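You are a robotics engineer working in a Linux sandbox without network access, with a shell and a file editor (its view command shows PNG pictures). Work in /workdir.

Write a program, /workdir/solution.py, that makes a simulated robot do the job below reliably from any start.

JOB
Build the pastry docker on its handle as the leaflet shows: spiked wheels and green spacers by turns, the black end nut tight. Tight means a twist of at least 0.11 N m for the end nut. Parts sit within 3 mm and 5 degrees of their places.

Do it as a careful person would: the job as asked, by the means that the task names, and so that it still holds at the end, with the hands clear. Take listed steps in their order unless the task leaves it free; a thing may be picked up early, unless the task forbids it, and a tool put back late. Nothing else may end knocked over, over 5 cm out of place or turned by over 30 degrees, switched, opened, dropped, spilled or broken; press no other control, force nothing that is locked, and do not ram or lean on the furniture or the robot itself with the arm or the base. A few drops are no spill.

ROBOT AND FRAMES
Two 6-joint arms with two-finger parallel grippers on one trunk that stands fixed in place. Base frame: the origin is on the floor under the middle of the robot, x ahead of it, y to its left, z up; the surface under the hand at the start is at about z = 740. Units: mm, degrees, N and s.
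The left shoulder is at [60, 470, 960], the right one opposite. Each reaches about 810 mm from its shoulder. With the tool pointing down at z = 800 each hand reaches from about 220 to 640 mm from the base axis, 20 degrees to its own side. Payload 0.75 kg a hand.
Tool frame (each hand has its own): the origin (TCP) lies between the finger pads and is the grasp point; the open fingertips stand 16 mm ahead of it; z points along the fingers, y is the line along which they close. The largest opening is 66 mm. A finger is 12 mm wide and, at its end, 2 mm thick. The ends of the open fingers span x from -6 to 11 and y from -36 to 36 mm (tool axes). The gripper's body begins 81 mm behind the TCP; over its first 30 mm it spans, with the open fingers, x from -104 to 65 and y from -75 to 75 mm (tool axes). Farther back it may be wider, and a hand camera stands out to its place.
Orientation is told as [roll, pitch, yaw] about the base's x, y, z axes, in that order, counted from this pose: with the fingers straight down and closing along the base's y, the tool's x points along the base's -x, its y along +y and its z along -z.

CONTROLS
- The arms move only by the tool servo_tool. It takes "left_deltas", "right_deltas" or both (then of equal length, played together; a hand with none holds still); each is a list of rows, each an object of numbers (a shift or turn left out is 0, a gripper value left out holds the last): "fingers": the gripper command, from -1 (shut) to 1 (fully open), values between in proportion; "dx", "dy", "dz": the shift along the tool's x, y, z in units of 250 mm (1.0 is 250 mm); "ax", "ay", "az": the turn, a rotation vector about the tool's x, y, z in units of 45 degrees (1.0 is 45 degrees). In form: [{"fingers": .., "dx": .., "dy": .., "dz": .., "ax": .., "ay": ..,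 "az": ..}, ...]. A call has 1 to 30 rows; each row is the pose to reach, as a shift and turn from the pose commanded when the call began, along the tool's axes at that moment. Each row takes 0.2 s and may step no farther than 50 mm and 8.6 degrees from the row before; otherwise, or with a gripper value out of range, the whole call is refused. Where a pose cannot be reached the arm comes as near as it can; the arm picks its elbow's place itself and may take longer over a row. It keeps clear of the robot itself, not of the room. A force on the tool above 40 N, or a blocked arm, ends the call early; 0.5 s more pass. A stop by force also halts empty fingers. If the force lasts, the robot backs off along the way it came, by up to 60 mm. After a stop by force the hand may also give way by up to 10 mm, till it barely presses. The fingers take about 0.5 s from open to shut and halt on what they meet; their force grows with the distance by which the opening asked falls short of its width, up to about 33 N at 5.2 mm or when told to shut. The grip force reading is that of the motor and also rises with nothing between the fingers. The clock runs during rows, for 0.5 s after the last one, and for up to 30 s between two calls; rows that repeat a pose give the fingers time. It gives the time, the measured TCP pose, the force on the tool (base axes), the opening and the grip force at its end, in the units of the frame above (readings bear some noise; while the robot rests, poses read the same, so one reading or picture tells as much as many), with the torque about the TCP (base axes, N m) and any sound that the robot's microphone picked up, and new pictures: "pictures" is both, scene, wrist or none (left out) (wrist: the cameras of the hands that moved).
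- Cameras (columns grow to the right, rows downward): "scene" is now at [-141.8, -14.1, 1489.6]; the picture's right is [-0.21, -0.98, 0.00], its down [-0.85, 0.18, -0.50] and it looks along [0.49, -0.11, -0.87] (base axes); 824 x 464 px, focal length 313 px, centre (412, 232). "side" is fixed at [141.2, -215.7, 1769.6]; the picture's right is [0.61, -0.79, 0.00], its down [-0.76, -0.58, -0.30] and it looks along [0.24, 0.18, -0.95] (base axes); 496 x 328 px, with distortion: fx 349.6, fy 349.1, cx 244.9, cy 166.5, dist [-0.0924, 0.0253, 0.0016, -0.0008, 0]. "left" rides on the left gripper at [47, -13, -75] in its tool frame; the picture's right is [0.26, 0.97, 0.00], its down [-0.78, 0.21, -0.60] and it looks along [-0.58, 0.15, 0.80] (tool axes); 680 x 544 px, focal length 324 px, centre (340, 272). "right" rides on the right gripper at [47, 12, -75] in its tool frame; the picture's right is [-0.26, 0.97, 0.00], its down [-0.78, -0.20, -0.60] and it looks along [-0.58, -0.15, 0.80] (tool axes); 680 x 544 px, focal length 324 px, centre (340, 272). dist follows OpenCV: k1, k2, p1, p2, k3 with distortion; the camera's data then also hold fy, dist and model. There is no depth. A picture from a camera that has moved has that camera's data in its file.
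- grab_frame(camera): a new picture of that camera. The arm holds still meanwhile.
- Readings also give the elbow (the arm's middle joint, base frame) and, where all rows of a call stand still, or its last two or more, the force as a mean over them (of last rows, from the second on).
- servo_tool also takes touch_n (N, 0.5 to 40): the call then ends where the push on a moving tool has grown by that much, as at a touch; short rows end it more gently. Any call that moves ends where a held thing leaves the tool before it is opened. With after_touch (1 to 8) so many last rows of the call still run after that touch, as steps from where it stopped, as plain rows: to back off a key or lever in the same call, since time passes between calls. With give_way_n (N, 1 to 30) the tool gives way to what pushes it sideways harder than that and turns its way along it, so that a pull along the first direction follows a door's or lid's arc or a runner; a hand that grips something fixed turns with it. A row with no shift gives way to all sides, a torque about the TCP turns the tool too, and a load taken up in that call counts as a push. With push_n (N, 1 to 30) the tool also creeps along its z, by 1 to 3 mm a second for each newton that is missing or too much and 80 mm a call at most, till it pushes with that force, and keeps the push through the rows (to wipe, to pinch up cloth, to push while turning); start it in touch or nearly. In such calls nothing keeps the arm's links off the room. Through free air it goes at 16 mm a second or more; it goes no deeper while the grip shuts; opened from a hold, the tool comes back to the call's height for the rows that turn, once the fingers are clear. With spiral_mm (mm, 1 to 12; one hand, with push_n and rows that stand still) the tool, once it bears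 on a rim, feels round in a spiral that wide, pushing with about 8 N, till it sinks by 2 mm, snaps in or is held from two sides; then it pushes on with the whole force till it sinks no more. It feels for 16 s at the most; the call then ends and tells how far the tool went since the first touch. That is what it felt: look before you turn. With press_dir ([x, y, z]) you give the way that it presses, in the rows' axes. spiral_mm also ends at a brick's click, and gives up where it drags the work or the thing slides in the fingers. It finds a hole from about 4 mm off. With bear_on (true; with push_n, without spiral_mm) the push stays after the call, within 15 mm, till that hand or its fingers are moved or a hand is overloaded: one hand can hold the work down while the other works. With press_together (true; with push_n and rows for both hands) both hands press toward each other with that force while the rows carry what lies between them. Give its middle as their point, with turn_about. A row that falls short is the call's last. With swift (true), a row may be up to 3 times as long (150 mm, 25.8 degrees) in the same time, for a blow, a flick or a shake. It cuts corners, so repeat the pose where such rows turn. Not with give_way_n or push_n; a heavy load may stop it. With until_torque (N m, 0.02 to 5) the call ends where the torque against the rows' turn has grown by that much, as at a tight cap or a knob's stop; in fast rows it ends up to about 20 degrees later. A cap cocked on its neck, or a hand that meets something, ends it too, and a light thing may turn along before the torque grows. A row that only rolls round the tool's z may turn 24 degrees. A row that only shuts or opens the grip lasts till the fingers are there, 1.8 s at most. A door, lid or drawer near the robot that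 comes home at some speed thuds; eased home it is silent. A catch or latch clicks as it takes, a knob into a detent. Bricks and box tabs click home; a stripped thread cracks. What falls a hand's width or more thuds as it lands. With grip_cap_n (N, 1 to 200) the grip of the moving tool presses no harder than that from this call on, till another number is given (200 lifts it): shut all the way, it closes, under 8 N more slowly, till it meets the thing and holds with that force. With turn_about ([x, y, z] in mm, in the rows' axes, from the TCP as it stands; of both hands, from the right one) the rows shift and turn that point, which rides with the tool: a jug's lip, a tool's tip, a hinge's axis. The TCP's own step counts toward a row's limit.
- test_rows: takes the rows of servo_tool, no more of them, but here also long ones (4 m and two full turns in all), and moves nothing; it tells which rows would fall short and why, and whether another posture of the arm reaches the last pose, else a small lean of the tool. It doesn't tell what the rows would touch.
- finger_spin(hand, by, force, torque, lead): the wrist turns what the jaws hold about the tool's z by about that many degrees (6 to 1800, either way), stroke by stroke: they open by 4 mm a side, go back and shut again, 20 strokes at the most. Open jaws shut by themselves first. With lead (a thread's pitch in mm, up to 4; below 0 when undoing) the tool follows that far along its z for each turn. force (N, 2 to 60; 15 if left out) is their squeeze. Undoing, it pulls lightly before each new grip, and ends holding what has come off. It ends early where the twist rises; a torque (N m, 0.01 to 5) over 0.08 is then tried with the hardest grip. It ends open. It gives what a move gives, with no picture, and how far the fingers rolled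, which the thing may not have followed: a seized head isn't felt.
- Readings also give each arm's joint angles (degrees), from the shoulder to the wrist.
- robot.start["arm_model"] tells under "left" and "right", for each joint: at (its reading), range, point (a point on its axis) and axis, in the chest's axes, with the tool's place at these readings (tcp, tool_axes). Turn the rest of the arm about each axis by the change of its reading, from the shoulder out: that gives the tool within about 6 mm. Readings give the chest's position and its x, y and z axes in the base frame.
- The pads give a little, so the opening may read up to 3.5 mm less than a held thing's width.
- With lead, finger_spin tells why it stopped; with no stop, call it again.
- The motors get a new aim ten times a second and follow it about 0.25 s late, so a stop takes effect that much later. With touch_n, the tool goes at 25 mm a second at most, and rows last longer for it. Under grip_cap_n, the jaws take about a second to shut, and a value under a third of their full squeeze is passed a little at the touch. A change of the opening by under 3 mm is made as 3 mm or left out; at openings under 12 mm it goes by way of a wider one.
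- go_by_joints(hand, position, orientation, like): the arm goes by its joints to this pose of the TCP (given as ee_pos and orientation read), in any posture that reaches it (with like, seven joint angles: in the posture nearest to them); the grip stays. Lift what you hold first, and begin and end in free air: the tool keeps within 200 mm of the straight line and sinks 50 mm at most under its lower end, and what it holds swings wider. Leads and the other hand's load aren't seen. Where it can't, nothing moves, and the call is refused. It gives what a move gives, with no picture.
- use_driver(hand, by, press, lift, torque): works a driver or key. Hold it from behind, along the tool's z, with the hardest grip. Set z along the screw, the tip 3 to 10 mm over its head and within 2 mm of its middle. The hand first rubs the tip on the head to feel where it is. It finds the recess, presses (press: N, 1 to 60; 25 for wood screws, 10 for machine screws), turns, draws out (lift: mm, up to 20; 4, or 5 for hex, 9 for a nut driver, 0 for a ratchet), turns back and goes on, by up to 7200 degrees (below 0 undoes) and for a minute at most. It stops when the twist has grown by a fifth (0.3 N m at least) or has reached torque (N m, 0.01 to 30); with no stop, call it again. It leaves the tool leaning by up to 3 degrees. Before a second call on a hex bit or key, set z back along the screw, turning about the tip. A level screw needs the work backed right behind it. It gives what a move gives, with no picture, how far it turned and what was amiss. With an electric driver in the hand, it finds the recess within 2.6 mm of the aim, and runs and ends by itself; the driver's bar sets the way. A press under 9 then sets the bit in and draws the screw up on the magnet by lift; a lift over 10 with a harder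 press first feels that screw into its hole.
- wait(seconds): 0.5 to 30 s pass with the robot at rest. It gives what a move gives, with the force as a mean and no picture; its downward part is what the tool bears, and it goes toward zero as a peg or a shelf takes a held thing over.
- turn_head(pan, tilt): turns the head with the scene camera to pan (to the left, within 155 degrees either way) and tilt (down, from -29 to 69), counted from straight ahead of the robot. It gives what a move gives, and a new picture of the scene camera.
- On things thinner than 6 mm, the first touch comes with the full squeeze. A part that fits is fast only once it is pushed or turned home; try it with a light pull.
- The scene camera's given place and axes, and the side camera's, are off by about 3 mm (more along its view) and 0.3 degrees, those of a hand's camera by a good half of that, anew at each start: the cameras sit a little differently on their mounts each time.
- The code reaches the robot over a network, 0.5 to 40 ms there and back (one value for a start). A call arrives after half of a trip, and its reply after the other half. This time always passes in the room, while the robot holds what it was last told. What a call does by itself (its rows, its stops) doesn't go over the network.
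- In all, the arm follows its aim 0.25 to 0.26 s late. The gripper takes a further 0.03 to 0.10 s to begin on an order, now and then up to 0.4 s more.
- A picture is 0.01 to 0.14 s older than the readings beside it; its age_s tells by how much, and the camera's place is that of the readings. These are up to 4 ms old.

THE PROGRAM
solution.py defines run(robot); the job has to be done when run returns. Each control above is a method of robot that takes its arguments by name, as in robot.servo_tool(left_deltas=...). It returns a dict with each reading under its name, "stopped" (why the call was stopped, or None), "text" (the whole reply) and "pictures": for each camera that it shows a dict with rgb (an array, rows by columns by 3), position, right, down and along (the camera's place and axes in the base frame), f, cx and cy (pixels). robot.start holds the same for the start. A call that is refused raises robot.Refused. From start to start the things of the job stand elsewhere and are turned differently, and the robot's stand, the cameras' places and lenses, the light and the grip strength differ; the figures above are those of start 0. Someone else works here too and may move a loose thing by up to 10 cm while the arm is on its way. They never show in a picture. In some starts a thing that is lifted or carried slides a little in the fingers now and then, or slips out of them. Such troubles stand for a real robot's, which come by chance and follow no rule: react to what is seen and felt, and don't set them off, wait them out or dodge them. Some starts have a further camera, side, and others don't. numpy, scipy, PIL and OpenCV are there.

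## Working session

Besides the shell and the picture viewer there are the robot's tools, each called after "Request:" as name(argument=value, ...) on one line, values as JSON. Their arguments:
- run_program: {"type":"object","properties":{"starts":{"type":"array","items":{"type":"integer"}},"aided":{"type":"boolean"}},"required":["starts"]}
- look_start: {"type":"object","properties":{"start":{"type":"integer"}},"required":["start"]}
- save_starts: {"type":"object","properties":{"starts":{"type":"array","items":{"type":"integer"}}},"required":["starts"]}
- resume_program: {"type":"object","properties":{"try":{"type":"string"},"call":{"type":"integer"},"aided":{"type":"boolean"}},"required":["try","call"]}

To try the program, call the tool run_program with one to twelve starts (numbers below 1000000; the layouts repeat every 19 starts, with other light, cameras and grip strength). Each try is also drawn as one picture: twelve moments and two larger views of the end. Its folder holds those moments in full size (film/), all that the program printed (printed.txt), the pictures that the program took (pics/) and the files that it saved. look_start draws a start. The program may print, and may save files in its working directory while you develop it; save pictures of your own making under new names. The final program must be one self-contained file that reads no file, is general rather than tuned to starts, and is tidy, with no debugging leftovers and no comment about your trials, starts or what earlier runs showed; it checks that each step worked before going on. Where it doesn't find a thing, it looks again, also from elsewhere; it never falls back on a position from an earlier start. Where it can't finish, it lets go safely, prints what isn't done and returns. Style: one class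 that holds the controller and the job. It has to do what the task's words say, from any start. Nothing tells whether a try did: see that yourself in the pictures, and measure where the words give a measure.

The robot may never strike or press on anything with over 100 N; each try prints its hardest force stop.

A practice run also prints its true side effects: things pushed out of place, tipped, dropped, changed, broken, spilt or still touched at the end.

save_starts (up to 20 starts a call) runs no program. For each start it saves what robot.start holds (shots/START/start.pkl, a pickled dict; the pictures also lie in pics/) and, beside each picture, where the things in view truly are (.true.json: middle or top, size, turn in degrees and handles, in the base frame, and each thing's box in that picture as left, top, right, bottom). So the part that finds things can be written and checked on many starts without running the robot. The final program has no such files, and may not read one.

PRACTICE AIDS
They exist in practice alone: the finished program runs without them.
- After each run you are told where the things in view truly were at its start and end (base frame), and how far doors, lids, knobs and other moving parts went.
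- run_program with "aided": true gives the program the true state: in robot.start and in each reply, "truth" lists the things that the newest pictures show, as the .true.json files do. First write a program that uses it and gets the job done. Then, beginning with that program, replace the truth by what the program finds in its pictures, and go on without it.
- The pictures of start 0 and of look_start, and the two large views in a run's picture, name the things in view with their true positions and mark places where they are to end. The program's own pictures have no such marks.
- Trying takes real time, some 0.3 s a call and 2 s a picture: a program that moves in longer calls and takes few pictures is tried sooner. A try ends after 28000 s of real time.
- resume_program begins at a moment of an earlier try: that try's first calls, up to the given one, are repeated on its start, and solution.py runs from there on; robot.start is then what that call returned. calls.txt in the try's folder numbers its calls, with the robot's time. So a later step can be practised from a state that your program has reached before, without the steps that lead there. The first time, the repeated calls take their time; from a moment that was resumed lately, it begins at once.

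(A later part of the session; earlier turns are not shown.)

```bash
cd /workdir && cut -c1-200 runs/023_start20/log.txt | head -90
```

```text
[0 t=0] SURVEY
[1 t=1]   move right 1 to [ 340.3  -97.4 1042.8] miss [ 0.2  0.2  0.3 -0.  -0.1  0. ] F [3.9 4.8 1.1] 
[2 t=4]   move right 11 to [ 270. -340.  980.] miss [-0.9  0.7  2.9  0.7 -0.5  0. ] F [5.  3.9 3. ] 
[3 t=5]   move left 5 to [290. 190. 990.] miss [ 2.4  1.9 -1.1  0.4 -0.4  0.1] F [ 1.4 -0.9  3. ] 
[4 t=5] look left at [292.3 186.  991.5] moved [-0.1 -5.9  2.6 -3.   0.  -0.5] cradle False [-360.7  110.7    5. ]  w[ 1 -6] w[ 2 -4] w[  1 -10] w[-3 -1] map wwww 0.9s
[5 t=8]   move left 6 to [400. 130. 950.] miss [ 1.9  0.3 -1.  -0.  -0.1  0.2] F [-6.6  6.6 -0.9] 
[6 t=8] look left at [402.3 128.6 947.8] moved [ 0.4 -1.7 -1.1 -0.4  0.   1.3] cradle False [-360.7  110.7    5. ]  w[ 3 -3] w[ 3 -5] map wwww 0.9s
[7 t=11]   move left 5 to [310.  60. 960.] miss [-1.  -0.6  0.3  0.3 -0.  -0.2] F [-5.8  9.9 -2.1] 
[8 t=11] look left at [309.   59.3 960. ] moved [-0.  -0.  -0.3 -0.1  0.  -0.1] cradle False [-360.7  110.7    5. ]  w[ 2 -6] w[ 2 -4] w[ 2 -4] w[ 1 -4] w[ 1 -3] map wwwww 0.9s
[8 t=11] SURVEY
[9 t=12]   move left 1 to [309.   59.3 960. ] miss [-0.3 -0.2 -0.1  0.  -0.1 -0. ] F [ 4.5 -5.1  1.6] 
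[10 t=16]   move left 12 to [270. 340. 980.] miss [-1.1 -1.1  0.2 -0.5  0.2  0. ] F [ 5.6 -4.9  2.3] 
[11 t=17]   move right 4 to [ 290. -340.  990.] miss [ 1.  -1.3 -2.7  0.4  0.3  0.1] F [-6.6 -2.9 -2.8] 
[12 t=17] look right at [ 292.4 -342.4  989. ] moved [ 1.4 -1.1  1.7 -0.6 -0.4 -0.1] cradle False   s[ 5 14] s[11 -2] map sswwwww 0.9s
[13 t=20]   move right 6 to [ 420. -290.  960.] miss [-1.8  1.9 -0.1 -0.   0.4 -0.3] F [-7.6 -4.2 -0.3] 
[14 t=20] look right at [ 418.  -290.8  958.4] moved [-0.2 -2.7 -1.4 -0.9  0.3  2.2] cradle False [-360.7  110.7    5. ]  s[1 2] n[1 3] map nsswwwww 0.9s
[15 t=23]   move right 8 to [ 300. -150.  980.] miss [ 1.9  0.8 -2.3 -0.4 -0.3  0.1] F [-7.3 -7.3 -2. ] 
[16 t=23] look right at [ 301.3 -152.7  978.1] moved [-0.5 -3.5  0.4 -0.1 -2.7  1.3] cradle True [8.8 0.1 0.3]  w[7 1] s[7 0] s[ 9 -2] s[ 8 -1] n[10 -2] map nsssswwwww 1.0s
[17 t=26]   move right 4 to [ 373.4 -109.9  940. ] miss [-0.  -0.   0.2  0.1  0.   0.1] F [-7.1 -8.6 -2. ] 
[18 t=26] look right at [ 373.7 -109.3  939.8] moved [ 0.3  0.6 -0.4 -0.5  0.2  0. ] cradle True [ 6.6 -1.5  0.6]  s[ 7 -3] n[10 -3] map nsssswwwww 0.4s
[19 t=27]   move right 2 to [ 371.2 -111.5  914. ] miss [ 1.4  1.9  0.7 -0.  -0.3 -0. ] F [2.2 2.  3.3] 
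[20 t=27] look right at [ 374.1 -109.3  914.3] moved [ 1.5  0.3 -0.4 -0.1  0.2 -0.2] cradle True [ 6.8 -1.6  0.5]  s[ 7 -3] map nsssswwwww 0.4s
[21 t=29]   move right 1 to [ 371.4 -111.6  898. ] miss [ 0.6  0.6  1.5 -0.1 -0.1 -0.1] F [1.4 2.8 4.3] 
[22 t=29] look right at [ 373.8 -110.6  898.9] moved [ 1.8  0.4 -0.6 -0.   0.2 -0.2] cradle True [ 7.6 -1.2  0.4]  s[ 8 -2] map nsssswwwww 0.4s
[22 t=29] PICK wheel [255.1 -31.9] right yaw 7 pitch 0 cost 1
[23 t=32]   move right 10 to [259.3 -31.4 817. ] miss [ 2.8 -1.9  1.7 -0.2 -0.5 -0.1] F [0.8 4.  3. ] 
[24 t=32] look right at [264.9 -37.5 814.6] moved [ 2.8 -4.2 -4.1 -0.7  0.9  0.4] cradle True [ 8.4 -2.6  0.9]  w[ 6 -3] w[7 0] s[ 9 -3] map nsssswwwww 0.4s
[25 t=34]   move right 3 to [260.4 -34.2 781. ] miss [ 0.7 -1.4  2.1 -0.  -0.1 -0.1] F [1.2 2.8 3.4] 
[26 t=34] look right at [261.6 -35.6 783.2] moved [ 0.5  0.   0.1 -0.   0.2  0. ] cradle True [ 8.6 -2.6  1. ]  w[ 6 -3] map nsssswwwww 0.4s
[27 t=36]   move right 5 to [260.7 -34.4 757. ] miss [ 0.8 -1.1 -0.1  0.  -0.1 -0.1] F [-0.1 -0.6  6.4] 
[28 t=37]   fingers right 0 -> 51.3 32.7 F [-2.4 -4.6  8. ] 
[29 t=38]   move right 4 to [260.7 -34.4 792. ] miss [-0.3 -1.5 -1.4 -0.  -0.3  0. ] F [-0.7 -2.5 -4.6] [249.0, -33.0, 778.0]
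[30 t=38]   held True 0.82 [ 5.4 -0.2 17.2] change [ 0.4 -0.2  0.3 -0.2 -0.1  0.2] opening 51.1
[30 t=38] picked right yaw 8 pitch 0 cost -19
[30 t=38] THREAD
[31 t=42]   move right 12 to [ 408.4 -115.5  897.2] miss [-1.9  1.9 -0.6  0.4  0.3  0.4] F [1.9 2.4 3.4] [396.0, -108.0, 884.0]
[32 t=43]   move right 1 to [ 407.4 -114.4  897.2] miss [-1.6  0.6 -0.8  0.3  0.2  0.3] F [-7.7 -6.9 -1.4] [397.0, -113.0, 880.0]
[33 t=43]   held True 0.92 [ 5.6 -0.2 17. ] change [ 0.1  0.  -0.2  0.  -0.1 -0.1] opening 51.1
[33 t=43]   tip [-4.6 -1.6  0. ] True [55. 39.] [([444.0, -118.0, 812.0], 0)]
[34 t=44]   move right 4 to [ 369.5 -112.   895. ] miss [ 0.3  0.5  0.1  0.1  0.1 -0.1] F [ 8.9  9.2 -0.3] [361.0, -111.0, 879.0]
[35 t=45]   move right 1 to [ 369.5 -112.   893.5] miss [-1.2 -0.8 -2.2 -0.2 -0.  -0. ] F [ 6.3  6.9 -0.3] [359.0, -112.0, 875.0]
[36 t=46]   move right 1 to [ 369.5 -112.   893.5] miss [-1.6 -1.8 -0.8 -0.3  0.5 -0.1] F [-3.8 -4.1 -2.4] [359.0, -113.0, 877.0]
[37 t=46]   move right 1 to [ 369.5 -112.   893.5] miss [-0.2 -0.4  1.3 -0.1  0.2  0. ] F [-3.4 -3.5 -1.8] [360.0, -112.0, 879.0]
[38 t=47]   move right 1 to [ 368.1 -113.7  883. ] miss [ 1.   1.2  2.5  0.5 -0.5 -0. ] F [-3.5 -3.7 -0.3] [360.0, -112.0, 870.0]
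[39 t=50]   move right 10 to [ 372.3 -111.2  798. ] miss [-1.6  1.6  5.6  0.1  0.4  0.2] F [-0.4 -1.9 16.9] [361.0, -110.0, 788.0]
[40 t=52]   move right 8 to [ 369.2 -112.3  899. ] miss [-0.3 -0.9 -2.9 -0.4 -0.   0. ] F [-0.7 -1.8 -4.8] [360.0, -113.0, 880.0]
[41 t=53]   move right 4 to [ 402.8 -116.   897. ] miss [-0.4 -0.7 -2.6 -0.3  0.2 -0.1] F [-8.  -7.7 -1.1] [393.0, -116.0, 878.0]
[42 t=53]   held True 0.91 [ 5.5 -0.2 17. ] change [-0.1 -0.   0.1 -0.2 -0.9 -0.1] opening 51.1
[42 t=53]   tip [-3.6 -2.8  0. ] True [51. 39.] [([444.0, -119.0, 812.0], 1)]
[43 t=55]   move right 3 to [ 370.4 -113.2  895. ] miss [ 0.9 -0.2  2.1  0.  -0.1  0.1] F [8.2 8.6 0.2] [362.0, -113.0, 881.0]
[44 t=55]   move right 1 to [ 370.4 -113.2  893.5] miss [ 0.9  0.6  0.3  0.2 -0.2  0.2] F [1.6 1.3 3.4] [363.0, -112.0, 878.0]
[45 t=56]   move right 1 to [ 370.3 -113.8  883.1] miss [ 0.   0.2 -1.  -0.   0.  -0.1] F [-4.5 -5.2 -0.2] [361.0, -113.0, 866.0]
[46 t=59]   move right 10 to [ 372.6 -111.6  798. ] miss [-1.5  1.9  5.3  0.2  0.3  0. ] F [-2.1 -0.9 19.2] [361.0, -110.0, 788.0]
[47 t=61]   move right 8 to [ 370.1 -113.5  899. ] miss [ 0.9 -1.1 -3.2 -0.4 -0.1 -0.3] F [-0.5 -1.8 -5.4] [362.0, -114.0, 880.0]
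[48 t=62]   move right 4 to [ 403.8 -117.2  897. ] miss [-0.  -0.1 -2.9  0.   0.1  0.2] F [-9.9 -8.5 -1.4] [395.0, -116.0, 878.0]
[49 t=62]   held True 0.9 [ 5.7 -0.1 16.9] change [ 0.2  0.  -0.1  0.   0.3 -0. ] opening 51.1
[49 t=62]   tip [-3. -3.  0.] True [56. 38.] [([445.0, -119.0, 812.0], 1)]
[50 t=64]   move right 3 to [ 371.2 -113.4  894.9] miss [ 1.1  0.4  1.1  0.  -0.2  0.2] F [ 8.9  9.6 -1.1] [363.0, -112.0, 880.0]
[51 t=64]   move right 1 to [ 371.2 -113.4  893.4] miss [-0.3  0.2  0.3  0.1  0.  -0.2] F [0.5 2.1 3.3] [362.0, -113.0, 878.0]
[52 t=65]   move right 1 to [ 369.8 -114.5  883. ] miss [ 0.  -0.  -0.5  0.1  0.  -0.1] F [-2.8 -2.6  2.4] [361.0, -114.0, 867.0]
[53 t=68]   move right 10 to [ 372.9 -111.6  797.9] miss [-2.   1.4  5.5  0.  -0.1  0.1] F [ 0.2  0.9 19.5] [361.0, -111.0, 788.0]
[54 t=70]   move right 8 to [ 370.9 -113.7  898.9] miss [-0.1 -0.  -3.6  0.   0.1 -0.3] F [-0.8 -0.9 -4.8] [362.0, -113.0, 879.0]
[55 t=71]   move right 4 to [ 404.4 -117.4  896.9] miss [-0.8  0.4 -2.9 -0.4  0.2  0.1] F [-7.9 -7.7 -2. ] [395.0, -116.0, 878.0]
[56 t=71]   held True 0.9 [ 5.7 -0.1 17. ] change [-0.  -0.   0.  -0.  -0.3 -0. ] opening 51.1
[56 t=71]   tip [-2.8 -2.6  0. ] True [51. 38.] [([445.0, -118.0, 812.0], 1)]
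[57 t=72]   move right 3 to [ 371.4 -113.   895. ] miss [ 1.7  1.3  0.6  0.2 -0.1  0.1] F [ 7.8  8.4 -0.7] [364.0, -111.0, 880.0]
[58 t=73]   move right 1 to [ 371.4 -113.   893.5] miss [ 1.6  1.5  1.6  0.2 -0.2  0.1] F [ 6.8  8.  -0.2] [364.0, -111.0, 879.0]
[59 t=74]   move right 1 to [ 371.4 -113.   893.5] miss [ 0.7  0.1  0.4 -0.1 -0.2 -0.2] F [ 8.1  8.6 -0.9] [363.0, -112.0, 878.0]
[60 t=75]   move right 1 to [ 371.  -114.1  883. ] miss [-0.9 -0.1  1.3  0.2  0.  -0.1] F [-1.9 -2.1  2.3] [361.0, -114.0, 869.0]
[61 t=77]   move right 10 to [ 373.  -111.5  798. ] miss [-2.   0.5  5.5  0.   0.4  0.1] F [-0.4  0.3 18.1] [361.0, -112.0, 789.0]
[62 t=80]   move right 8 to [ 371.  -113.3  899. ] miss [-0.5 -1.3 -2.4 -0.3 -0.  -0.3] F [-1.3 -0.8 -5.5] [362.0, -114.0, 881.0]
Setback: the wheel does not go on the axle.
[62 t=80] RECOVER
[63 t=80]   move right 2 to [ 370.6 -114.6  915. ] miss [ 0.2 -0.1 -2.6 -0.   0.1 -0. ] F [-0.3 -1.6 -4.7] [362.0, -114.0, 896.0]
[63 t=80] SET_DOWN
[64 t=84]   move right 10 to [297.6 -43.9 792. ] miss [ 1.9  0.2 -0.1 -0.1 -0.   0.1] F [2.2 3.3 3. ] [290.0, -46.0, 776.0]
[65 t=84] look right at [299.3 -46.3 788.2] moved [-0.2 -2.7 -3.7 -0.6  0.4 -0. ] cradle False [ 7.3  1.5 -0.5]  w[7 1] map nsssswwww 0.4s
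[65 t=84]   held True 0.88 [ 5.5 -0.2 17.1] change [-0.2 -0.   0.1  0.1 -1.4  0.2] opening 51.1
[66 t=86]   move right 6 to [297.4 -43.9 757.1] miss [ 2.1 -0.8  0.4 -0.1 -0.3  0.1] F [1.5 3.  4.5] 
[67 t=87]   fingers right 66.0 -> 65.2 0.0 F [ 3.2  3.3 11.7] 
[68 t=88]   move right 4 to [297.4 -43.9 817.1] miss [-0.6 -2.2 -0.6 -0.3 -0.3 -0.2] F [-1.  -2.  -5.6] 
[69 t=88] look right at [298.3 -46.8 814.9] moved [ 1.5 -0.7 -1.6  0.1  0.2 -0. ] cradle True [ 5.5 -0.3 -0.7]  w[ 5 -2] w[ 6 -1] s[ 7 -4] map nsssswwwww 0.4s
[70 t=91]   move right 7 to [298.3 -46.8 915. ] miss [-0.4 -0.6 -1.2 -0.2 -0.1 -0. ] F [-0.4 -2.8 -5.3] 
[71 t=91] look right at [296.8 -47.  915.2] moved [-1.   0.4  1.4 -0.  -0.   0. ] cradle True [ 5.9 -0.4 -0.8]  w[ 6 -2] w[10  0] w[ 8 -1] s[ 8 -3] s[ 7 -3] map nsssswwwww 0.5s
[72 t=91] look left at [268.6 340.4 979.8] moved [-2.1  0.4 -1.3  0.   0.5 -0. ] cradle False [ 5.9 -0.4 -0.8]  w[ 5 -3] map nsssswwwww 0.4s
[72 t=91] IS_ON_AXLE
[73 t=94]   move right 5 to [ 368.6 -115.5  900. ] miss [ 1.2  1.  -0.3  0.4 -0.  -0.1] F [ 8.1  9.9 -2.1] 
[74 t=94]   stack wheel False [0.0, 0.12]
[75 t=95]   move right 5 to [ 369.3 -115.8  900. ] miss [-1.2 -1.1 -3.2 -0.5  0.5  0.6] F [-5.7 -6.2  0.1] 
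[76 t=95]   stack wheel False [0.0, 0.2]
```

```bash
cd /workdir && grep -n "Setback" runs/023_start21/log.txt | head -3; n=$(grep -n "slipped" runs/023_start21/log.txt | head -1 | cut -d: -f1); sed -n "$((n-14)),$((n+12))p" runs/023_start21/log.txt | cut -c1-260; echo ......; n=$(grep -n "START_NUT" runs/023_start21/log.txt | head -1 | cut -d: -f1); sed -n "$((n-3)),$((n+52))p" runs/023_start21/log.txt | cut -c1-240
```

```text
96:Setback: the wheel slipped out of the right hand.
358:Setback: the fingers did not close on the nut.
375:Setback: the fingers did not close on the nut.
[67 t=79]   move right 1 to [308.2 -36.1 781. ] miss [ 1.5 -1.  -0.1  0.  -0.1 -0.1] F [-3.3 -6.2 -0.6] 
[68 t=80]   move right 4 to [308.2 -36.1 757. ] miss [ 1.3 -0.5  1.  -0.  -0.2  0. ] F [2.2 3.1 2.8] 
[69 t=82]   fingers right 0 -> 51.3 30.7 F [4.5 5.2 8. ] 
[70 t=83]   move right 4 to [308.2 -36.1 792. ] miss [-0.9 -1.2 -0.6 -0.7  0.1 -0.2] F [-0.6 -1.7 -5.8] [369.0, -149.0, 789.0]
[71 t=83]   held True 0.82 [ 5.4 -0.2 18.8] change [-0.1 -0.2  0.8 -0.3 -0.   0.4] opening 51.3
[71 t=83] picked right yaw 9 pitch 0 cost -19
[71 t=83] THREAD
[72 t=87]   move right 12 to [ 414.7 -154.9  898.8] miss [-1.   2.9  1.5  0.6 -0.  -0. ] F [1.1 1.7 3.9] [401.0, -147.0, 885.0]
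[73 t=87]   move right 1 to [ 413.9 -154.8  898.8] miss [-1.3  1.5  0.1  0.2  0.1  0. ] F [-9.3 -6.8 -1.5] [402.0, -153.0, 883.0]
[74 t=87]   held True 0.86 [ 5.6 -0.1 18.3] change [ 0.2  0.1 -0.5  0.1 -0.  -0.1] opening 51.3
[74 t=87]   tip [-3.4 -3.   0. ] True [76. 43.] [([453.0, -156.0, 812.0], 1)]
[75 t=89]   move right 3 to [ 380.4 -151.9  896.3] miss [ 2.1 -0.7  1.5  0.1 -0.   0.2] F [ 9.2  7.5 -1.4] [372.0, -153.0, 881.0]
[76 t=90]   move right 1 to [ 380.4 -151.9  894.8] miss [ 0.5 -0.5 -0.5  0.2 -0.  -0.1] F [ 1.2 -0.2  2.8] [370.0, -153.0, 878.0]
[77 t=90]   move right 1 to [ 379.8 -153.5  884.4] miss [-0.3  1.1  1.7  0.4  0.  -0.1] F [-2.9 -0.8  3. ] [369.0, -153.0, 871.0]
Setback: the wheel slipped out of the right hand.
[78 t=92] RECOVER
[79 t=94]   fingers right 64.5 -> 64.6 0.0 F [-1.8 -2.9 -0.3] 
[80 t=96]   move right 7 to [ 381.7 -144.5  915. ] miss [-1.5 -0.3 -1.7 -0.2 -0.2 -0.1] F [-1.5 -0.6 -5.9] 
[81 t=96] look right at [ 379.5 -144.5  913.1] moved [-0.7  0.3 -0.2 -0.1  0.3 -0.3] cradle True [ 7.8 -1.8 -0. ]  w[10 -3] s[ 8 -9] s[ 8 -4] s[ 7 -4] map nnssswww 0.4s
[82 t=96] look left at [273.5 336.8 980.9] moved [-0.5 -2.  -2.6 -0.3  0.2  0.1] cradle False [ 7.3 -1.3  0.1]  w[ 3 -3] map nnssswww 0.4s
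[82 t=96] IS_ON_AXLE
[83 t=98]   move right 1 to [ 377.6 -152.3  900. ] miss [ 0.1  0.9 -1.1  0.1  0.   0.4] F [1.1 1.9 4.1] 
[84 t=98]   stack wheel True [0.0, 1.0]
[84 t=98] is_on_axle -> True
[84 t=98] PICK spacer [ 358.6 -251.6] right yaw 0 pitch 0 cost 0
[85 t=101]   move right 9 to [ 362.9 -251.6  817. ] miss [ 1.3  2.   1.3  0.3  0.3 -0.1] F [2.  1.5 3.6] 
[86 t=101] look right at [ 364.1 -252.6  816.9] moved [-0.1 -3.  -1.4  0.3  0.8 -0.9] cradle True [ 8.5 -1.   0. ]  s[ 7 -2] s[ 8 -2] n[ 8 -4] map nnssswww 0.4s
......
[257 t=301]   move right 4 to [ 504.7 -338.4  792. ] miss [ 0.   0.2  0.7 -0.  -0.2 -0.1] F [ 0.4 -1.  -4.2] [369.0, -151.0, 858.0]
[258 t=301]   held True 0.99 [ 1.1 -0.1 17.2] change [ 0.9 -0.1  0.7  0.  -0.  -0.5] opening 23.6
[258 t=301] picked right yaw -45 pitch 0 cost -13
[258 t=301] START_NUT
[259 t=305]   move right 14 to [ 376.4 -152.5  906.2] miss [ 1.  -1.4  1.2 -0.3 -0.4 -0.2] F [2.1 0.9 4.1] [373.0, -155.0, 896.0]
[260 t=306]   move right 1 to [ 376.5 -152.4  899.2] miss [ 1.5 -1.5  0.8 -0.1 -0.6 -0.1] F [1.9 1.2 3.4] [372.0, -154.0, 887.0]
[261 t=308]   roll -162.0 23  j6 -161.2 tool [ 375.7 -153.8  895.8] Fz 1.6 Tz 0.01 open 23.6 30.5  [([370.0, -154.0, 883.0], 61.0, 2), ([453.0, -156.0, 812.0], -94.0, 1)]
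[262 t=309]   move right 4 to [ 336.9 -160.   897.2] miss [ 2.5  1.  -0.3 -0.4 -0.1  0.2] F [ 8.5  7.6 -0.9] [334.0, -160.0, 884.0]
[263 t=309]   held True 0.99 [ 1.  -0.2 17.3] change [-0.1 -0.1  0.1  0.   0.  -1.4] opening 23.6
[263 t=309]   tip [-3.   0.6  0. ] True [67. 38.] [([453.0, -156.0, 812.0], 1)]
[264 t=311]   move right 4 to [ 374.5 -150.   895.3] miss [-2.2 -0.1 -1.5 -0.2  0.   0. ] F [-8.2 -6.7 -2.1] [367.0, -150.0, 881.0]
[265 t=312]   move right 1 to [ 374.5 -150.   893.8] miss [-0.5 -0.  -0.8 -0.1  0.1  0.1] F [-8.2 -7.3 -1.8] [369.0, -150.0, 881.0]
[266 t=312]   move right 1 to [ 374.5 -150.   893.8] miss [-0.3 -0.1 -0.5 -0.1  0.1  0. ] F [ 3.6  3.7 -3.8] [369.0, -150.0, 881.0]
[267 t=313]   move right 1 to [ 373.6 -150.7  888. ] miss [ 0.5  0.7  4.1  0.4 -0.4  0.1] F [-2.5 -2.5  4.3] [369.0, -150.0, 880.0]
[268 t=325]   roll 162.0 11 {'until_torque': 0.1} j6 161.8 tool [ 375.  -148.8  890.9] Fz 4.7 Tz 0.08 open 23.5 31.3  [([369.0, -148.0, 879.0], 104.0, 0), ([453.0, -156.0, 812.0], -95.0, 0)]
[270 t=326]   move right 1 to [ 375.4 -148.4  894.9] miss [-0.8 -1.  -3.3 -0.4  0.4 -0.1] F [ 0.9  0.8 -6.6] [369.0, -149.0, 879.0]
[271 t=327]   move right 1 to [ 374.9 -149.1  894.9] miss [-0.5 -0.8 -2.  -0.3  0.4 -0. ] F [ 4.9  5.3 -5.4] [369.0, -149.0, 881.0]
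[272 t=328]   move right 1 to [ 374.6 -149.6  894.9] miss [ 0.6  0.5 -1.  -0.  -0.1  0. ] F [ 2.2  2.3 -4.9] [370.0, -148.0, 882.0]
[273 t=328]   along True [0.955, 0.85] [([370.0, -148.0, 882.0], 104.0, 0), ([453.0, -156.0, 814.0], -95.0, 0)]
[274 t=328]   move right 1 to [ 374.8 -149.5  890.9] miss [ 0.4  0.3  1.4  0.2 -0.2  0. ] F [-1.3  1.4  2.4] [370.0, -149.0, 880.0]
[274 t=328] TIGHTEN_NUT
[274 t=328] REGRIP_NUT
[275 t=329]   fingers right 42.0 -> 41.5 0.0 F [-0.9 -0.9  2.7] 
[276 t=333]   roll -162.0 23  j6 -161.1 tool [ 375.6 -149.4  891.4] Fz 1.4 Tz -0.01 open 41.5 0.0  [([370.0, -148.0, 879.0], 104.0, 0), ([453.0, -156.0, 812.0], -95.0, 0)]
[278 t=334]   move right 1 to [ 374.8 -148.2  882. ] miss [1.6 0.5 1.5 0.1 0.  0.1] F [1.9 1.6 3.2] 
[279 t=334]   move right 1 to [ 374.8 -148.3  882. ] miss [ 1.5  0.2  0.8  0.2 -0.4 -0.3] F [ 7.8  6.4 -2.2] 
[280 t=335]   move right 1 to [ 374.8 -148.2  882. ] miss [-1.  -0.8 -0.3 -0.2  0.4 -0.3] F [-4.5 -4.6  0.4] 
[281 t=336]   move right 1 to [ 374.8 -148.2  882. ] miss [ 0.8  0.6  0.9  0.3 -0.2  0.1] F [ 4.6  5.4 -1.6] 
[282 t=336]   move right 1 to [ 374.8 -148.2  882. ] miss [ 1.7 -0.   0.6  0.2 -0.3  0. ] F [-0.9 -1.8  2.2] 
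[283 t=337]   move right 1 to [ 374.8 -148.2  882. ] miss [ 1.5 -0.1  0.1  0.  -0.1  0. ] F [1.2 0.6 2. ] 
[284 t=339]   fingers right 0 -> 35.9 31.0 F [-4.3 -4.1  0.5] 
Setback: the fingers did not close on the nut.
[284 t=339] RECOVER
[285 t=340]   fingers right 55.9 -> 55.8 0.0 F [ 0.5 -0.2  2.3] 
[286 t=341]   move right 3 to [ 375.  -149.9  915. ] miss [-1.4 -0.8  0.8 -0.1  0.2 -0.3] F [-1.3 -1.9 -5.2] 
[287 t=341] look right at [ 370.6 -149.9  911.2] moved [-2.9  0.9 -4.7 -0.2  1.1 -0.1] cradle True [ 8.3 -1.7  0.1]  map n 0.4s
[288 t=341] look left at [270.9 336.  980. ] moved [0. 0. 0. 0. 0. 0.] cradle False [ 8.3 -1.7  0.1]  map n 0.4s
[288 t=341] IS_ON_AXLE
[289 t=348]   move right 28 to [ 378.9 -149.1  910. ] miss [-0.4  1.  -1.7  0.   0.1  0.4] F [-2.9 -1.7  0.9] 
[290 t=348] is_on_axle -> True
[290 t=348] TIGHTEN_NUT
[290 t=348] REGRIP_NUT
[291 t=349]   fingers right 42.0 -> 41.8 0.0 F [-1.7 -1.1  1.2] 
[292 t=351]   roll -162.0 23  j6 -161.3 tool [ 382.7 -149.2  913. ] Fz 0.2 Tz 0.01 open 41.8 0.1  [([369.0, -151.0, 879.0], 105.0, 1), ([453.0, -156.0, 812.0], -95.0, 1)]
[294 t=353]   move right 4 to [ 375.3 -150.9  882. ] miss [-0.3  0.1 -1.  -0.1 -0.2  0. ] F [-0.5 -1.1  3.3] 
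[296 t=354]   move right 1 to [ 374.1 -150.1  882. ] miss [-0.8 -0.5  0.8  0.   0.2 -0.2] F [-0.5 -1.1 -4.8] 
[297 t=354]   move right 1 to [ 374.1 -150.1  882. ] miss [ 0.5 -0.4  0.1 -0.  -0.2 -0. ] F [-5.4 -5.5  0.5] 
[298 t=356]   fingers right 0 -> 35.7 31.0 F [-3.1 -2.7  2. ] 
Setback: the fingers did not close on the nut.
[298 t=356] RECOVER
[299 t=357]   fingers right 55.7 -> 55.8 0.1 F [-6.5 -6.  -1.3] 
[300 t=358]   move right 3 to [ 375.1 -150.4  915. ] miss [-0.9 -1.   0.6 -0.3  0.2 -0.3] F [-0.9 -1.2 -5.8] 
[301 t=358] look right at [ 372.  -150.7  913.1] moved [-2.2  0.7 -2.4 -0.1  0.7 -0. ] cradle True [ 8.2 -1.6  0.1]  map n 0.4s
[302 t=358] look left at [270.9 336.1 980. ] moved [0. 0. 0. 0. 0. 0.] cradle False [ 8.2 -1.6  0.1]  map n 0.4s
[302 t=358] IS_ON_AXLE
[303 t=365]   move right 28 to [ 378.9 -149.   910. ] miss [ 1.1  0.6 -1.2  0.1 -0.1  0.1] F [-3.1 -4.   0.2] 
```

```bash
cd /workdir && n=$(grep -n "THREAD" runs/023_start30/log.txt | head -1 | cut -d: -f1); sed -n "$((n-22)),$((n+36))p" runs/023_start30/log.txt | cut -c1-200; echo ......; n=$(grep -n "THREAD" runs/023_start29/log.txt | head -1 | cut -d: -f1); sed -n "$((n-20)),$((n+16))p" runs/023_start29/log.txt | cut -c1-200; grep " tip " runs/023_start29/log.txt | head -12 | cut -c1-120
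```

```text
Setback: the wheel is not where it was seen.
[26 t=35] RECOVER
[27 t=38]   move right 9 to [376.4 -81.3 915. ] miss [-0.  -0.3 -0.6 -0.3  0.  -0. ] F [-0.2 -0.7 -5.4] 
[28 t=38] look right at [377.8 -81.2 913.6] moved [ 1.4  0.5 -0.8  0.1 -0.5 -1.1] cradle True [ 1.2 -4.3 -0.9]  w[ 3 -5] w[ 2 -6] w[ 2 -5] map nsssswwwww 0.5s
[29 t=38] look left at [271.5 331.3 982.1] moved [0. 0. 0. 0. 0. 0.] cradle False [ 1.2 -4.3 -0.9]  map nsssswwwww 0.4s
[29 t=38] IS_ON_AXLE
[30 t=41]   move right 7 to [ 362.6 -237.9  900. ] miss [-0.6  1.  -0.1  0.3 -0.1 -0. ] F [ 7.3  6.2 -0.5] 
[31 t=41]   stack wheel False [0.0, 0.52]
[32 t=42]   move right 5 to [ 365.4 -236.8  900. ] miss [-0.7  0.1 -0.4  0.1  0.3  0.3] F [ 4.8  4.3 -1.8] 
[33 t=42]   stack wheel True [0.0, 0.73]
[33 t=42] is_on_axle -> True
[33 t=42] PICK spacer [ 368.6 -308.1] right yaw -45 pitch 0 cost 12
[34 t=46]   move right 10 to [ 371.7 -311.1  817. ] miss [ 0.5  0.9  0.9  0.2 -0.1  0.1] F [0.9 1.5 3.8] 
[35 t=46] look right at [ 371.2 -310.5  819.7] moved [-0.9 -0.3  1.7 -0.   0.2 -0.3] cradle True [ 3.5 -1.2 -0.9]  s[ 1 -4] s[ 2 -4] s[ 3 -4] map nsssswwwww 0.5s
[36 t=47]   fingers right 36.0 -> 36.1 0.1 F [-0.4 -0.4  2.4] 
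[37 t=48]   move right 3 to [ 374.1 -309.9  781. ] miss [ 0.1  1.1  0.1  0.2 -0.1 -0.2] F [2.9 0.4 2.9] 
[38 t=48] look right at [ 374.3 -309.1  781.7] moved [ 0.1 -0.3  0.5  0.1 -0.1 -0. ] cradle True [ 3.3 -1.5 -0.9]  s[ 1 -4] s[ 2 -3] map nsssswwwww 0.5s
[39 t=50]   move right 5 to [ 373.4 -308.8  757. ] miss [-1.1 -0.4  0.3  0.   0.3  0.1] F [-1.6 -2.2  6.1] 
[40 t=51]   fingers right 0 -> 16.7 32.5 F [-1.8 -1.6  6.5] 
[41 t=53]   move right 4 to [ 373.4 -308.8  792. ] miss [ 0.6  1.5 -0.6  0.2  0.1 -0. ] F [-1.9  0.3 -5.3] [369.0, -302.0, 779.0]
[42 t=53]   held True 1.0 [ 3.8 -0.2 17.4] change [ 0.1 -0.2  0.1  0.   0.   1.9] opening 16.7
[42 t=53] picked right yaw -45 pitch 0 cost -4
[42 t=53] THREAD
[43 t=57]   move right 16 to [ 400.  -233.6  897.4] miss [ 0.7 -0.6  0.2 -0.  -0.4 -0.1] F [1.2 1.  3.6] [395.0, -232.0, 884.0]
[44 t=57]   held True 0.97 [ 3.9 -0.2 17.3] change [ 0.1  0.  -0.1  0.1  0.1  0.5] opening 16.7
[44 t=57]   tip [-1.  -0.8  0. ] True [84. 43.] [([441.0, -229.0, 812.0], 0)]
[45 t=58]   move right 4 to [ 364.6 -235.1  895.3] miss [ 2.  -0.1  0.2 -0.2 -0.4  0.2] F [ 8.3  4.9 -1.2] [360.0, -235.0, 884.0]
[46 t=59]   move right 1 to [ 364.6 -235.1  893.8] miss [-0.1 -0.1 -0.7  0.  -0.1 -0.2] F [4.1 2.7 0.4] [358.0, -235.0, 882.0]
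[47 t=60]   move right 1 to [ 363.  -236.3  883.3] miss [ 0.7  0.   1.1  0.  -0.3  0. ] F [-1.3 -0.8  1.8] [356.0, -236.0, 874.0]
[48 t=62]   move right 10 to [ 364.8 -234.9  803.3] miss [-0.3  0.7  0.3 -0.1  0.1  0.2] F [1.1 1.1 3.7] [358.0, -234.0, 793.0]
[49 t=63]   fingers right 66.0 -> 65.8 0.1 F [2.7 1.8 4.3] 
[50 t=65]   move right 7 to [ 364.3 -235.5  900. ] miss [-0.2 -1.  -1.1 -0.2  0.2 -0.2] F [-0.7 -0.1 -5.4] 
[50 t=65] IS_ON_AXLE
[51 t=65]   stack spacer True [0.61, 0.55]
[51 t=65] is_on_axle -> True
[51 t=65] PICK wheel [ 286.7 -163.3] right yaw -9 pitch 0 cost 1
[52 t=68]   move right 11 to [ 291.  -163.9  817. ] miss [ 1.  -0.   0.1  0.  -0.1  0.2] F [2.2 1.  4.2] 
[53 t=68] look right at [ 290.1 -166.   818.1] moved [-1.9 -2.1  1.1 -0.3  0.2 -0.3] cradle False [ 2.5 -2.2 -0. ]  w[ 0 -2] map nssswwwww 0.4s
[54 t=70]   move right 3 to [ 290.5 -162.1  781. ] miss [ 0.  -0.8  1.4 -0.  -0.2  0. ] F [1.  0.8 2.5] 
[55 t=70] look right at [ 290.2 -163.   782.9] moved [-0.3 -0.1  0.5  0.1 -0.1  0. ] cradle False [ 2.1 -2.4 -0.1]  w[ 0 -2] map nssswwwww 0.4s
[56 t=72]   move right 5 to [ 290.4 -162.2  757. ] miss [ 0.4  0.1  0.3 -0.  -0.1 -0.1] F [-4.1 -5.1  3.5] 
[57 t=74]   fingers right 0 -> 51.3 32.6 F [-3.6 -5.3  3.2] 
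[58 t=76]   move right 4 to [ 290.4 -162.2  792. ] miss [-0.  -0.6 -0.6 -0.2  0.  -0.1] F [-0.5 -0.1 -6.2] [285.0, -159.0, 779.0]
[59 t=76]   held True 0.85 [ 5.4 -0.2 17.3] change [ 0.6 -0.2 -0.  -0.3 -0.1 -0.5] opening 51.3
[59 t=76] picked right yaw -9 pitch 0 cost -19
[59 t=76] THREAD
[60 t=79]   move right 13 to [ 397.7 -234.   897.3] miss [-0.3  0.3 -1.   0.3 -0.1 -0.2] F [0.8 1.4 3.3] [392.0, -232.0, 884.0]
[61 t=79]   held True 0.84 [ 5.5 -0.2 17. ] change [ 0.2 -0.  -0.3 -0.4 -0.  -0.3] opening 51.3
[61 t=79]   tip [-1.   1.4  0. ] True [81. 45.] [([441.0, -229.0, 812.0], 1)]
[62 t=81]   move right 3 to [ 366.1 -232.3  895. ] miss [ 0.5 -0.3 -0.7  0.1  0.2  0.4] F [ 8.6  5.5 -1.2] [358.0, -233.0, 883.0]
[63 t=81]   move right 1 to [ 364.9 -233.9  883. ] miss [-1.5 -0.4 -0.3 -0.1  0.1  0. ] F [-5.4 -3.4 -0.7] [355.0, -235.0, 872.0]
[64 t=84]   move right 8 to [ 366.2 -233.5  813. ] miss [0.  0.5 0.9 0.  0.3 0. ] F [-0.1  0.   4.6] [358.0, -233.0, 803.0]
[65 t=84]   fingers right 66.0 -> 66.0 0.0 F [1.4 2.2 3.1] 
[66 t=86]   move right 6 to [ 364.3 -233.3  900. ] miss [ 0.5 -0.  -0.1 -0.1  0.1 -0.2] F [-0.2 -1.4 -5.2] 
[66 t=86] IS_ON_AXLE
[67 t=86]   stack wheel True [0.0, 1.0]
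[67 t=86] is_on_axle -> True
[67 t=86] PICK spacer [ 441.1 -314. ] right yaw 60 pitch 0 cost 9
[68 t=90]   move right 14 to [ 443.3 -310.3  817. ] miss [-1.2  0.8  0.3  0.3 -0.2  0. ] F [2.2 0.7 2.7] 
......
[15 t=23]   move right 8 to [ 300. -150.  980.] miss [-0.6 -0.1 -0.9 -0.6 -0.1 -0.1] F [-6.8 -8.7 -2.6] 
[16 t=23] look right at [ 298.5 -149.7  976.5] moved [-0.8  0.4 -2.6  0.2  0.4  0.3] cradle True [22.6 11.8  1. ]  w[-4  7] s[-1  8] s[2 8] s[-2  8] s[-2  7] n[ 0 10] map nsssswwwww 0.6s
[17 t=26]   move right 5 to [ 397.  -118.1  940. ] miss [ 0.5  0.4 -2.  -0.3  0.  -0. ] F [-7.4 -8.2 -1.1] 
[18 t=26] look right at [ 406.3 -126.3  939.6] moved [ 8.8 -8.6  1.7  0.3 -0.5 -1.8] cradle True [29.   2.4 -0.7]  w[8 0] s[ 6 -6] s[ 5 -2] s[ 4 -1] s[ 4 -1] map nsssswwwww 0.5s
[19 t=27]   move right 2 to [ 403.5 -127.5  914. ] miss [ 1.9  0.6  0.6  0.1 -0.3 -0.1] F [3.2 2.3 3.9] 
[20 t=27] look right at [ 405.3 -127.   913.9] moved [-0.  -0.1 -0.7 -0.1  0.1  0. ] cradle False [28.9  2.4 -0.6]  w[8 0] s[ 6 -6] s[ 5 -3] s[ 4 -1] s[ 4 -1] map nsssswwwww 0.4s
[21 t=29]   move right 1 to [ 403.4 -127.6  898. ] miss [ 0.6  0.5  1.3  0.1 -0.2 -0.1] F [2.  1.7 3. ] 
[22 t=29] look right at [ 404.9 -126.5  899. ] moved [ 0.9  0.5 -0.3  0.   0.   0.1] cradle True [28.6  2.9 -0.7]  w[8 0] s[ 6 -5] s[ 5 -2] s[4 0] s[5 0] map nsssswwwww 0.4s
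[22 t=29] PICK wheel [424.7 -51.8] right yaw -59 pitch 0 cost 16
[23 t=33]   move right 17 to [426.9 -55.5 817. ] miss [ 0.1 -1.4 -0.5  0.  -0.1 -0.1] F [2.6 3.1 2.6] 
[24 t=33] look right at [427.2 -56.  816.7] moved [ 0.2  0.8  0.2  0.2 -0.1  0. ] cradle False [28.1  2.5 -0.6]  w[7 0] map nsssswwwww 0.4s
[25 t=35]   move right 3 to [426.2 -56.  781. ] miss [-0.6 -0.3  0.8 -0.1  0.1  0. ] F [3.  2.4 2.6] 
[26 t=35] look right at [425.2 -56.7 781.9] moved [-0.5 -0.5  0.1 -0.   0.1 -0. ] cradle False [27.4  2.  -0.6]  w[ 6 -1] map nsssswwwww 0.4s
[27 t=37]   move right 5 to [425.3 -56.6 757. ] miss [ 0.7  0.3  1.9 -0.1  0.1 -0.1] F [3.2 3.1 2.5] 
[28 t=38]   move right 1 to [425.2 -56.6 757. ] miss [ 0.6 -0.   1.4 -0.1  0.1  0.2] F [ 7.1  8.8 -3.7] 
[29 t=39]   move right 1 to [425.2 -56.6 757. ] miss [ 0.6  0.5  0.9  0.2 -0.2 -0.3] F [ 9.9 12.2 -4.8] 
[30 t=40]   fingers right 0 -> 51.2 32.9 F [ 9.4 12.  -0.1] 
[31 t=42]   move right 4 to [425.3 -56.6 792. ] miss [-1.3 -0.3  0.3  0.  -0.   0. ] F [-1.5 -1.2 -5.2] [416.0, -53.0, 780.0]
[32 t=42]   held True 0.85 [ 4.7 -0.2 17.8] change [ 0.6 -0.2 -0.2 -0.4 -1.3 -0.5] opening 51.2
[32 t=42] picked right yaw -59 pitch 0 cost -4
[32 t=42] THREAD
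[33 t=46]   move right 19 to [ 437.1 -125.6  897.8] miss [0.9 1.6 0.3 0.3 0.2 0.3] F [1.4 2.  3.7] [430.0, -125.0, 884.0]
[34 t=46]   held True 0.82 [ 5.  -0.2 17.5] change [ 0.2  0.  -0.2 -1.   0.8 -0.4] opening 51.2
[34 t=46]   tip [1.2 4.2 0. ] True [45. 42.] [([454.0, -124.0, 812.0], 0)]
[35 t=48]   move right 3 to [ 405.5 -122.   895.5] miss [ 0.5 -0.7  0.2 -0.   0.1 -0. ] F [9.3 9.2 0.5] [397.0, -125.0, 882.0]
[36 t=49]   move right 1 to [ 405.5 -122.   894. ] miss [-1.1 -0.2 -1.5 -0.  -0.  -0.1] F [2.6 2.8 3.4] [396.0, -124.0, 879.0]
[37 t=49]   move right 1 to [ 403.5 -123.2  883.6] miss [ 0.2 -0.2 -0.  -0.  -0.2 -0. ] F [-2.  -3.   1.2] [395.0, -125.0, 870.0]
[38 t=52]   move right 10 to [ 404.3 -125.2  798.5] miss [-0.7  3.3  1.8  0.3 -0.1  0.2] F [2.6 3.1 4.6] [394.0, -124.0, 787.0]
[39 t=53]   fingers right 66.0 -> 65.9 0.1 F [1.  1.1 2.2] 
[40 t=55]   move right 7 to [ 404.3 -122.9  900. ] miss [-1.5 -0.8 -2.7 -0.   0.1  0.1] F [-1.2 -1.5 -5.4] 
[40 t=55] IS_ON_AXLE
[41 t=55]   stack wheel True [0.0, 1.0]
[41 t=55] is_on_axle -> True
[41 t=55] PICK spacer [ 358.5 -220.1] right yaw 0 pitch 0 cost 0
[42 t=58]   move right 9 to [ 362.8 -220.1  817. ] miss [ 1.6  1.1 -0.9  0.1 -0.3 -0.5] F [2.  2.3 3.5] 
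[43 t=58] look right at [ 362.  -220.7  815.1] moved [-2.3 -1.7 -1.  -0.3  0.5  0.1] cradle False [27.4  4.2 -1.7]  s[ 4 -3] n[ 6 -4] map nsssswwww 0.4s
Setback: the spacer is not where it was seen.
[34 t=46]   tip [1.2 4.2 0. ] True [45. 42.] [([454.0, -124.0, 812.0], 0)]
[62 t=77]   tip [-0.4 -6.6  0. ] True [35. 34.] [([455.0, -124.0, 812.0], 1)]
[79 t=97]   tip [-0.4 -6.6  0. ] False [34. 32.] [([455.0, -124.0, 812.0], 1)]
[81 t=99]   tip [-0.4 -6.6  0. ] False [33. 33.] [([455.0, -124.0, 812.0], 1)]
[83 t=100]   tip [-4.8 -6.8  0. ] True [41. 41.] [([455.0, -124.0, 812.0], 1)]
[105 t=123]   tip [-4.8 -6.8  0. ] False [29. 27.] [([454.0, -123.0, 812.0], 1)]
[107 t=124]   tip [-4.8 -6.8  0. ] False [32. 31.] [([454.0, -123.0, 812.0], 1)]
[109 t=125]   tip [-4.8 -6.8  0. ] False [29. 28.] [([454.0, -123.0, 812.0], 1)]
Setback: the spacer and the axle's tip cannot be made out.
[137 t=156]   tip [-4.8 -6.8  0. ] False [32. 27.] [([454.0, -123.0, 812.0], 1)]
[139 t=157]   tip [-4.8 -6.8  0. ] False [32. 31.] [([454.0, -123.0, 812.0], 1)]
[141 t=158]   tip [-4.8 -6.8  0. ] False [27. 26.] [([454.0, -123.0, 812.0], 1)]
```

```bash
cd /workdir && for s in 23 26 27; do echo "== $s"; grep -n -B7 -A3 "slipped\|arm was stopped" runs/023_start$s/log.txt | cut -c1-170 | sed 's/^[0-9]*[-:]//' ; done | head -110
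```

```text
== 23
[24 t=32] look right at [382.2 -25.5 818. ] moved [-1.4 -2.8  1.5 -0.1  0.5 -0. ] cradle True [ 2.2 -6.5  0.8]  w[ 2 -5] w[ 3 -4] map nnsssswwwww 0.4s
[25 t=34]   move right 3 to [381.8 -24.6 781. ] miss [ 0.5 -1.1  0.4 -0.3  0.1 -0.3] F [2.1 1.1 3.5] 
[26 t=34] look right at [381.5 -28.2 782.3] moved [-0.8 -2.5  0.9 -0.1  0.4  0.4] cradle True [ 1.6 -7.   0.7]  w[ 1 -7] map nnsssswwwww 0.4s
[27 t=36]   move right 5 to [380.9 -26.6 757. ] miss [ 0.1 -2.9  1.2 -0.5  0.1  0.1] F [-4.8 -8.   8.3] 
[28 t=37]   move right 1 to [380.9 -26.6 757. ] miss [ 1.2  0.   1.  -0.  -0.  -0.2] F [ -7.2 -10.    4.9] 
[29 t=38]   fingers right 0 -> 51.3 33.3 F [ -7.7 -11.2   3.2] 
  [30] servo_tool {} stopped: stopped in row 5 (right hand): the held thing left the tool; the commanded pose is now the measured one | right joints allow a turn about
Setback: the wheel slipped out of the right hand.
[30 t=41] RECOVER
[31 t=42]   fingers right 36 -> 36.0 0.1 F [3.2 4.6 0.3] 
[32 t=44]   move right 9 to [379.8 -26.7 915. ] miss [ 0.5  1.1 -0.7  0.6 -0.5 -0.2] F [ 0.6  0.7 -5.4] 
-
[40 t=52] look right at [253.4  41.8 818.6] moved [-5.9 -1.5 -0.  -0.4  0.1  0.3] cradle True [ 2.5 -3.2  0.4]  w[-3 -3] w[ 0 -4] map nnsssswwwww 0.5s
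[41 t=54]   fingers right 66.0 -> 66.0 0.0 F [-2.1 -4.4  2.1] 
[42 t=55]   move right 3 to [255.6  45.8 781. ] miss [ 1.1 -0.   2.3 -0.2 -0.2 -0.1] F [ -4.4 -11.3   2. ] 
[43 t=55] look right at [257.7  46.2 784.4] moved [ 1.1  0.4  1.2  0.3  0.1 -0.2] cradle True [ 2.1 -3.4  0.4]  w[-2 -2] map nnsssswwwww 0.5s
[44 t=57]   move right 5 to [256.4  46.9 757. ] miss [ 0.9  0.8 -0.3  0.  -0.1 -0.3] F [ -5.  -12.    2.8] 
[45 t=59]   fingers right 0 -> 51.3 32.9 F [ -5.1 -11.5   3.3] 
  [46] servo_tool {} stopped: stopped in row 5 (right hand): the held thing left the tool; the commanded pose is now the measured one | right joints allow a turn about
Setback: the wheel slipped out of the right hand.
[46 t=61] RECOVER
[47 t=62]   fingers right 36 -> 36.0 0.1 F [-3.2 -7.3 -0.8] 
[48 t=64]   move right 9 to [258.   47.7 915. ] miss [-2.1 -0.8 -0.7  0.3  0.3  0.2] F [-0.6  1.8 -4.8] 
== 26
[169 t=205]   move right 16 to [355.6  15.8 817. ] miss [ 0.3 -2.5 -0.4 -0.5 -0.  -0.3] F [ -9.9 -14.7   1.1] 
[170 t=205] look right at [357.9  11.8 818.1] moved [ 1.9 -1.5  1.5 -0.2  0.1  0.7] cradle False [-2.6  5.8  0.5]  w[-2  6] w[0 8] map nsww 0.5s
[171 t=207]   move right 3 to [354.8  15.5 781. ] miss [ 0.7  0.   1.1 -0.4 -0.2 -0.3] F [1.7 2.9 2.2] 
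[172 t=207] look right at [355.8  15.4 782.6] moved [ 0.4 -0.1  0.5  0.   0.1  0. ] cradle False [-2.6  5.7  0.5]  w[-3  6] map nsww 0.4s
[173 t=209]   move right 5 to [354.5  15.3 757. ] miss [ 0.8 -0.4  0.9  0.1 -0.4 -0.1] F [1.5 3.2 3.5] 
[174 t=210]   fingers right 0 -> 51.5 21.8 F [-0.6  0.4  3. ] 
  [175] servo_tool {} stopped: stopped in row 5 (right hand): the held thing left the tool; the commanded pose is now the measured one | right joints allow a turn abo
Setback: the wheel slipped out of the right hand.
[175 t=212] RECOVER
[176 t=213]   fingers right 36 -> 35.8 0.2 F [-4.9 -8.4 -0.3] 
[177 t=216]   move right 9 to [352.8  10.9 915. ] miss [-0.4 -0.6  4.   0.5 -0.1  0.2] F [-2.3 -1.7 -5.3] 
-
[190 t=228]   move right 1 to [355.6  14.9 757. ] miss [ 0.2 -0.1  0.2  0.  -0.1 -0. ] F [ -7.6 -13.7   2.4] 
[191 t=230]   fingers right 0 -> 51.5 21.6 F [ -6.3 -11.5   2.3] 
[192 t=231]   move right 4 to [355.6  14.9 792. ] miss [ 0.  -1.4 -2.  -0.5  0.2  0.2] F [-1.2 -2.8 -4.9] [414.0, -146.0, 829.0]
[193 t=231]   held True 0.9 [ 4.8 -0.1 17.1] change [ 0.3 -0.1 -0.1 -1.3 -0.6 -0.2] opening 51.5
[193 t=231] picked right yaw 8 pitch 0 cost -19
[193 t=231] THREAD
  [194] servo_tool {} stopped: stopped in row 6 (right hand): the held thing left the tool; the commanded pose is now the measured one | right joints allow a turn abo
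Setback: the wheel slipped out of the right hand.
[194 t=234] RECOVER
[195 t=235]   fingers right 36 -> 35.8 0.1 F [ -6.  -10.4  -2.9] 
[196 t=235] look right at [353.4   9.5 906.4] moved [ 0.4  0.3 -0.9 -0.2 -0.   0. ] cradle True [-2.9  5.4  0.6]  w[0 7] w[-1  8] map nsww 0.4s
== 27
[163 t=195]   held True 0.86 [ 3.7 -0.  18.1] change [-0.  0.  0. -0. -0. -0.] opening 51.1
[163 t=195]   tip [-3.2 -3.6  0. ] True [60. 42.] [([440.0, -137.0, 812.0], 1)]
[164 t=196]   move right 3 to [ 362.1 -125.3  896.1] miss [ 4.3  0.6  0.8 -0.   0.1  0.1] F [ 8.2  8.3 -0.8] [361.0, -130.0, 880.0]
[165 t=197]   move right 1 to [ 362.1 -125.3  894.6] miss [ 2.5  0.7  1.1  0.4 -0.3  0. ] F [ 8.4  9.1 -1.6] [360.0, -129.0, 878.0]
[166 t=198]   move right 1 to [ 362.1 -125.3  894.7] miss [ 0.8 -0.1  0.6  0.2  0.1  0. ] F [ 4.7  4.2 -0.1] [358.0, -131.0, 878.0]
[167 t=199]   move right 1 to [ 361.7 -126.7  884.2] miss [-0.5  1.   2.5  0.1 -0.3 -0.1] F [-4.4 -5.   3.7] [356.0, -131.0, 870.0]
  [168] servo_tool {} stopped: stopped in row 10 (right hand): the force on the tool passed its limit at 49 N (the readings are from after the stop); the commanded po
Setback: the right arm was stopped.
[168 t=202] RECOVER
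Setback: the wheel slipped out of the right hand.
[169 t=204] RECOVER
  [170] servo_tool {} stopped: None | right joints allow a turn about the tool's z of: [130.0, -210.0] / heard: thud / stops so far: 1, the hardest at 49 N
[170 t=204]   fingers right 63.3 -> 63.3 0.0 F [ 0.8 -0.2 -4.4] 
-
[359 t=434]   move right 5 to [372.9   3.7 757. ] miss [ 1.1  0.1  0.3 -0.1 -0.2  0.1] F [ 1.3 -1.3  2.2] 
[360 t=436]   fingers right 0 -> 51.1 33.2 F [4.3 4.7 8.2] 
[361 t=437]   move right 4 to [372.9   3.7 792. ] miss [-0.5  0.6  1.7  0.2  0.1  0.1] F [ 5.5  8.9 -5.2] [356.0, -127.0, 789.0]
[362 t=437]   held True 0.81 [ 5.1 -0.2 17.2] change [-0.4 -0.2 -0.1 -0.8 -0.3 -0.2] opening 51.1
[362 t=437] picked right yaw 2 pitch 0 cost -20
[362 t=437] THREAD
  [363] servo_tool {} stopped: stopped in row 5 (right hand): the held thing left the tool; the commanded pose is now the measured one | right joints allow a turn abo
Setback: the wheel slipped out of the right hand.
[363 t=440] RECOVER
[364 t=441]   fingers right 36 -> 35.9 0.0 F [-5.7 -8.5 -2.3] 
[365 t=442]   move right 2 to [369.8   0.2 915. ] miss [-1.  -1.3  2.6  0.2 -0.1 -0. ] F [ 0.6 -0.5 -4. ] 
-
[413 t=508]   move right 5 to [371.1   3.8 757. ] miss [-0.1  1.5  0.4  0.1 -0.3 -0.2] F [4.6 6.6 9.8] 
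[414 t=509]   fingers right 0 -> 51.3 33.6 F [-1.5 -2.6  8.6] 
[415 t=511]   move right 4 to [371.1   3.8 792. ] miss [-1.8  0.1 -1.9 -0.3  0.1 -0.1] F [-1.3 -1.4 -5. ] [356.0, -127.0, 789.0]
[416 t=511]   held True 0.85 [ 3.1 -0.3 17.4] change [-1.3 -0.3 -0.1 -0.6 -0.2  0.8] opening 51.3
[416 t=511] picked right yaw 3 pitch 0 cost -19
[416 t=511] THREAD
  [417] servo_tool {} stopped: stopped in row 13 (right hand): the held thing left the tool; the commanded pose is now the measured one | right joints allow a turn ab
Setback: the wheel slipped out of the right hand.
[417 t=515] RECOVER
[418 t=516]   fingers right 36 -> 35.9 0.1 F [-2.7 -3.  -0.9] 
[419 t=517]   move right 2 to [ 395.4 -128.2  915. ] miss [-1.4 -1.3  0.8 -0.3  0.1  0.1] F [-1.1 -0.3 -5.1] 
```

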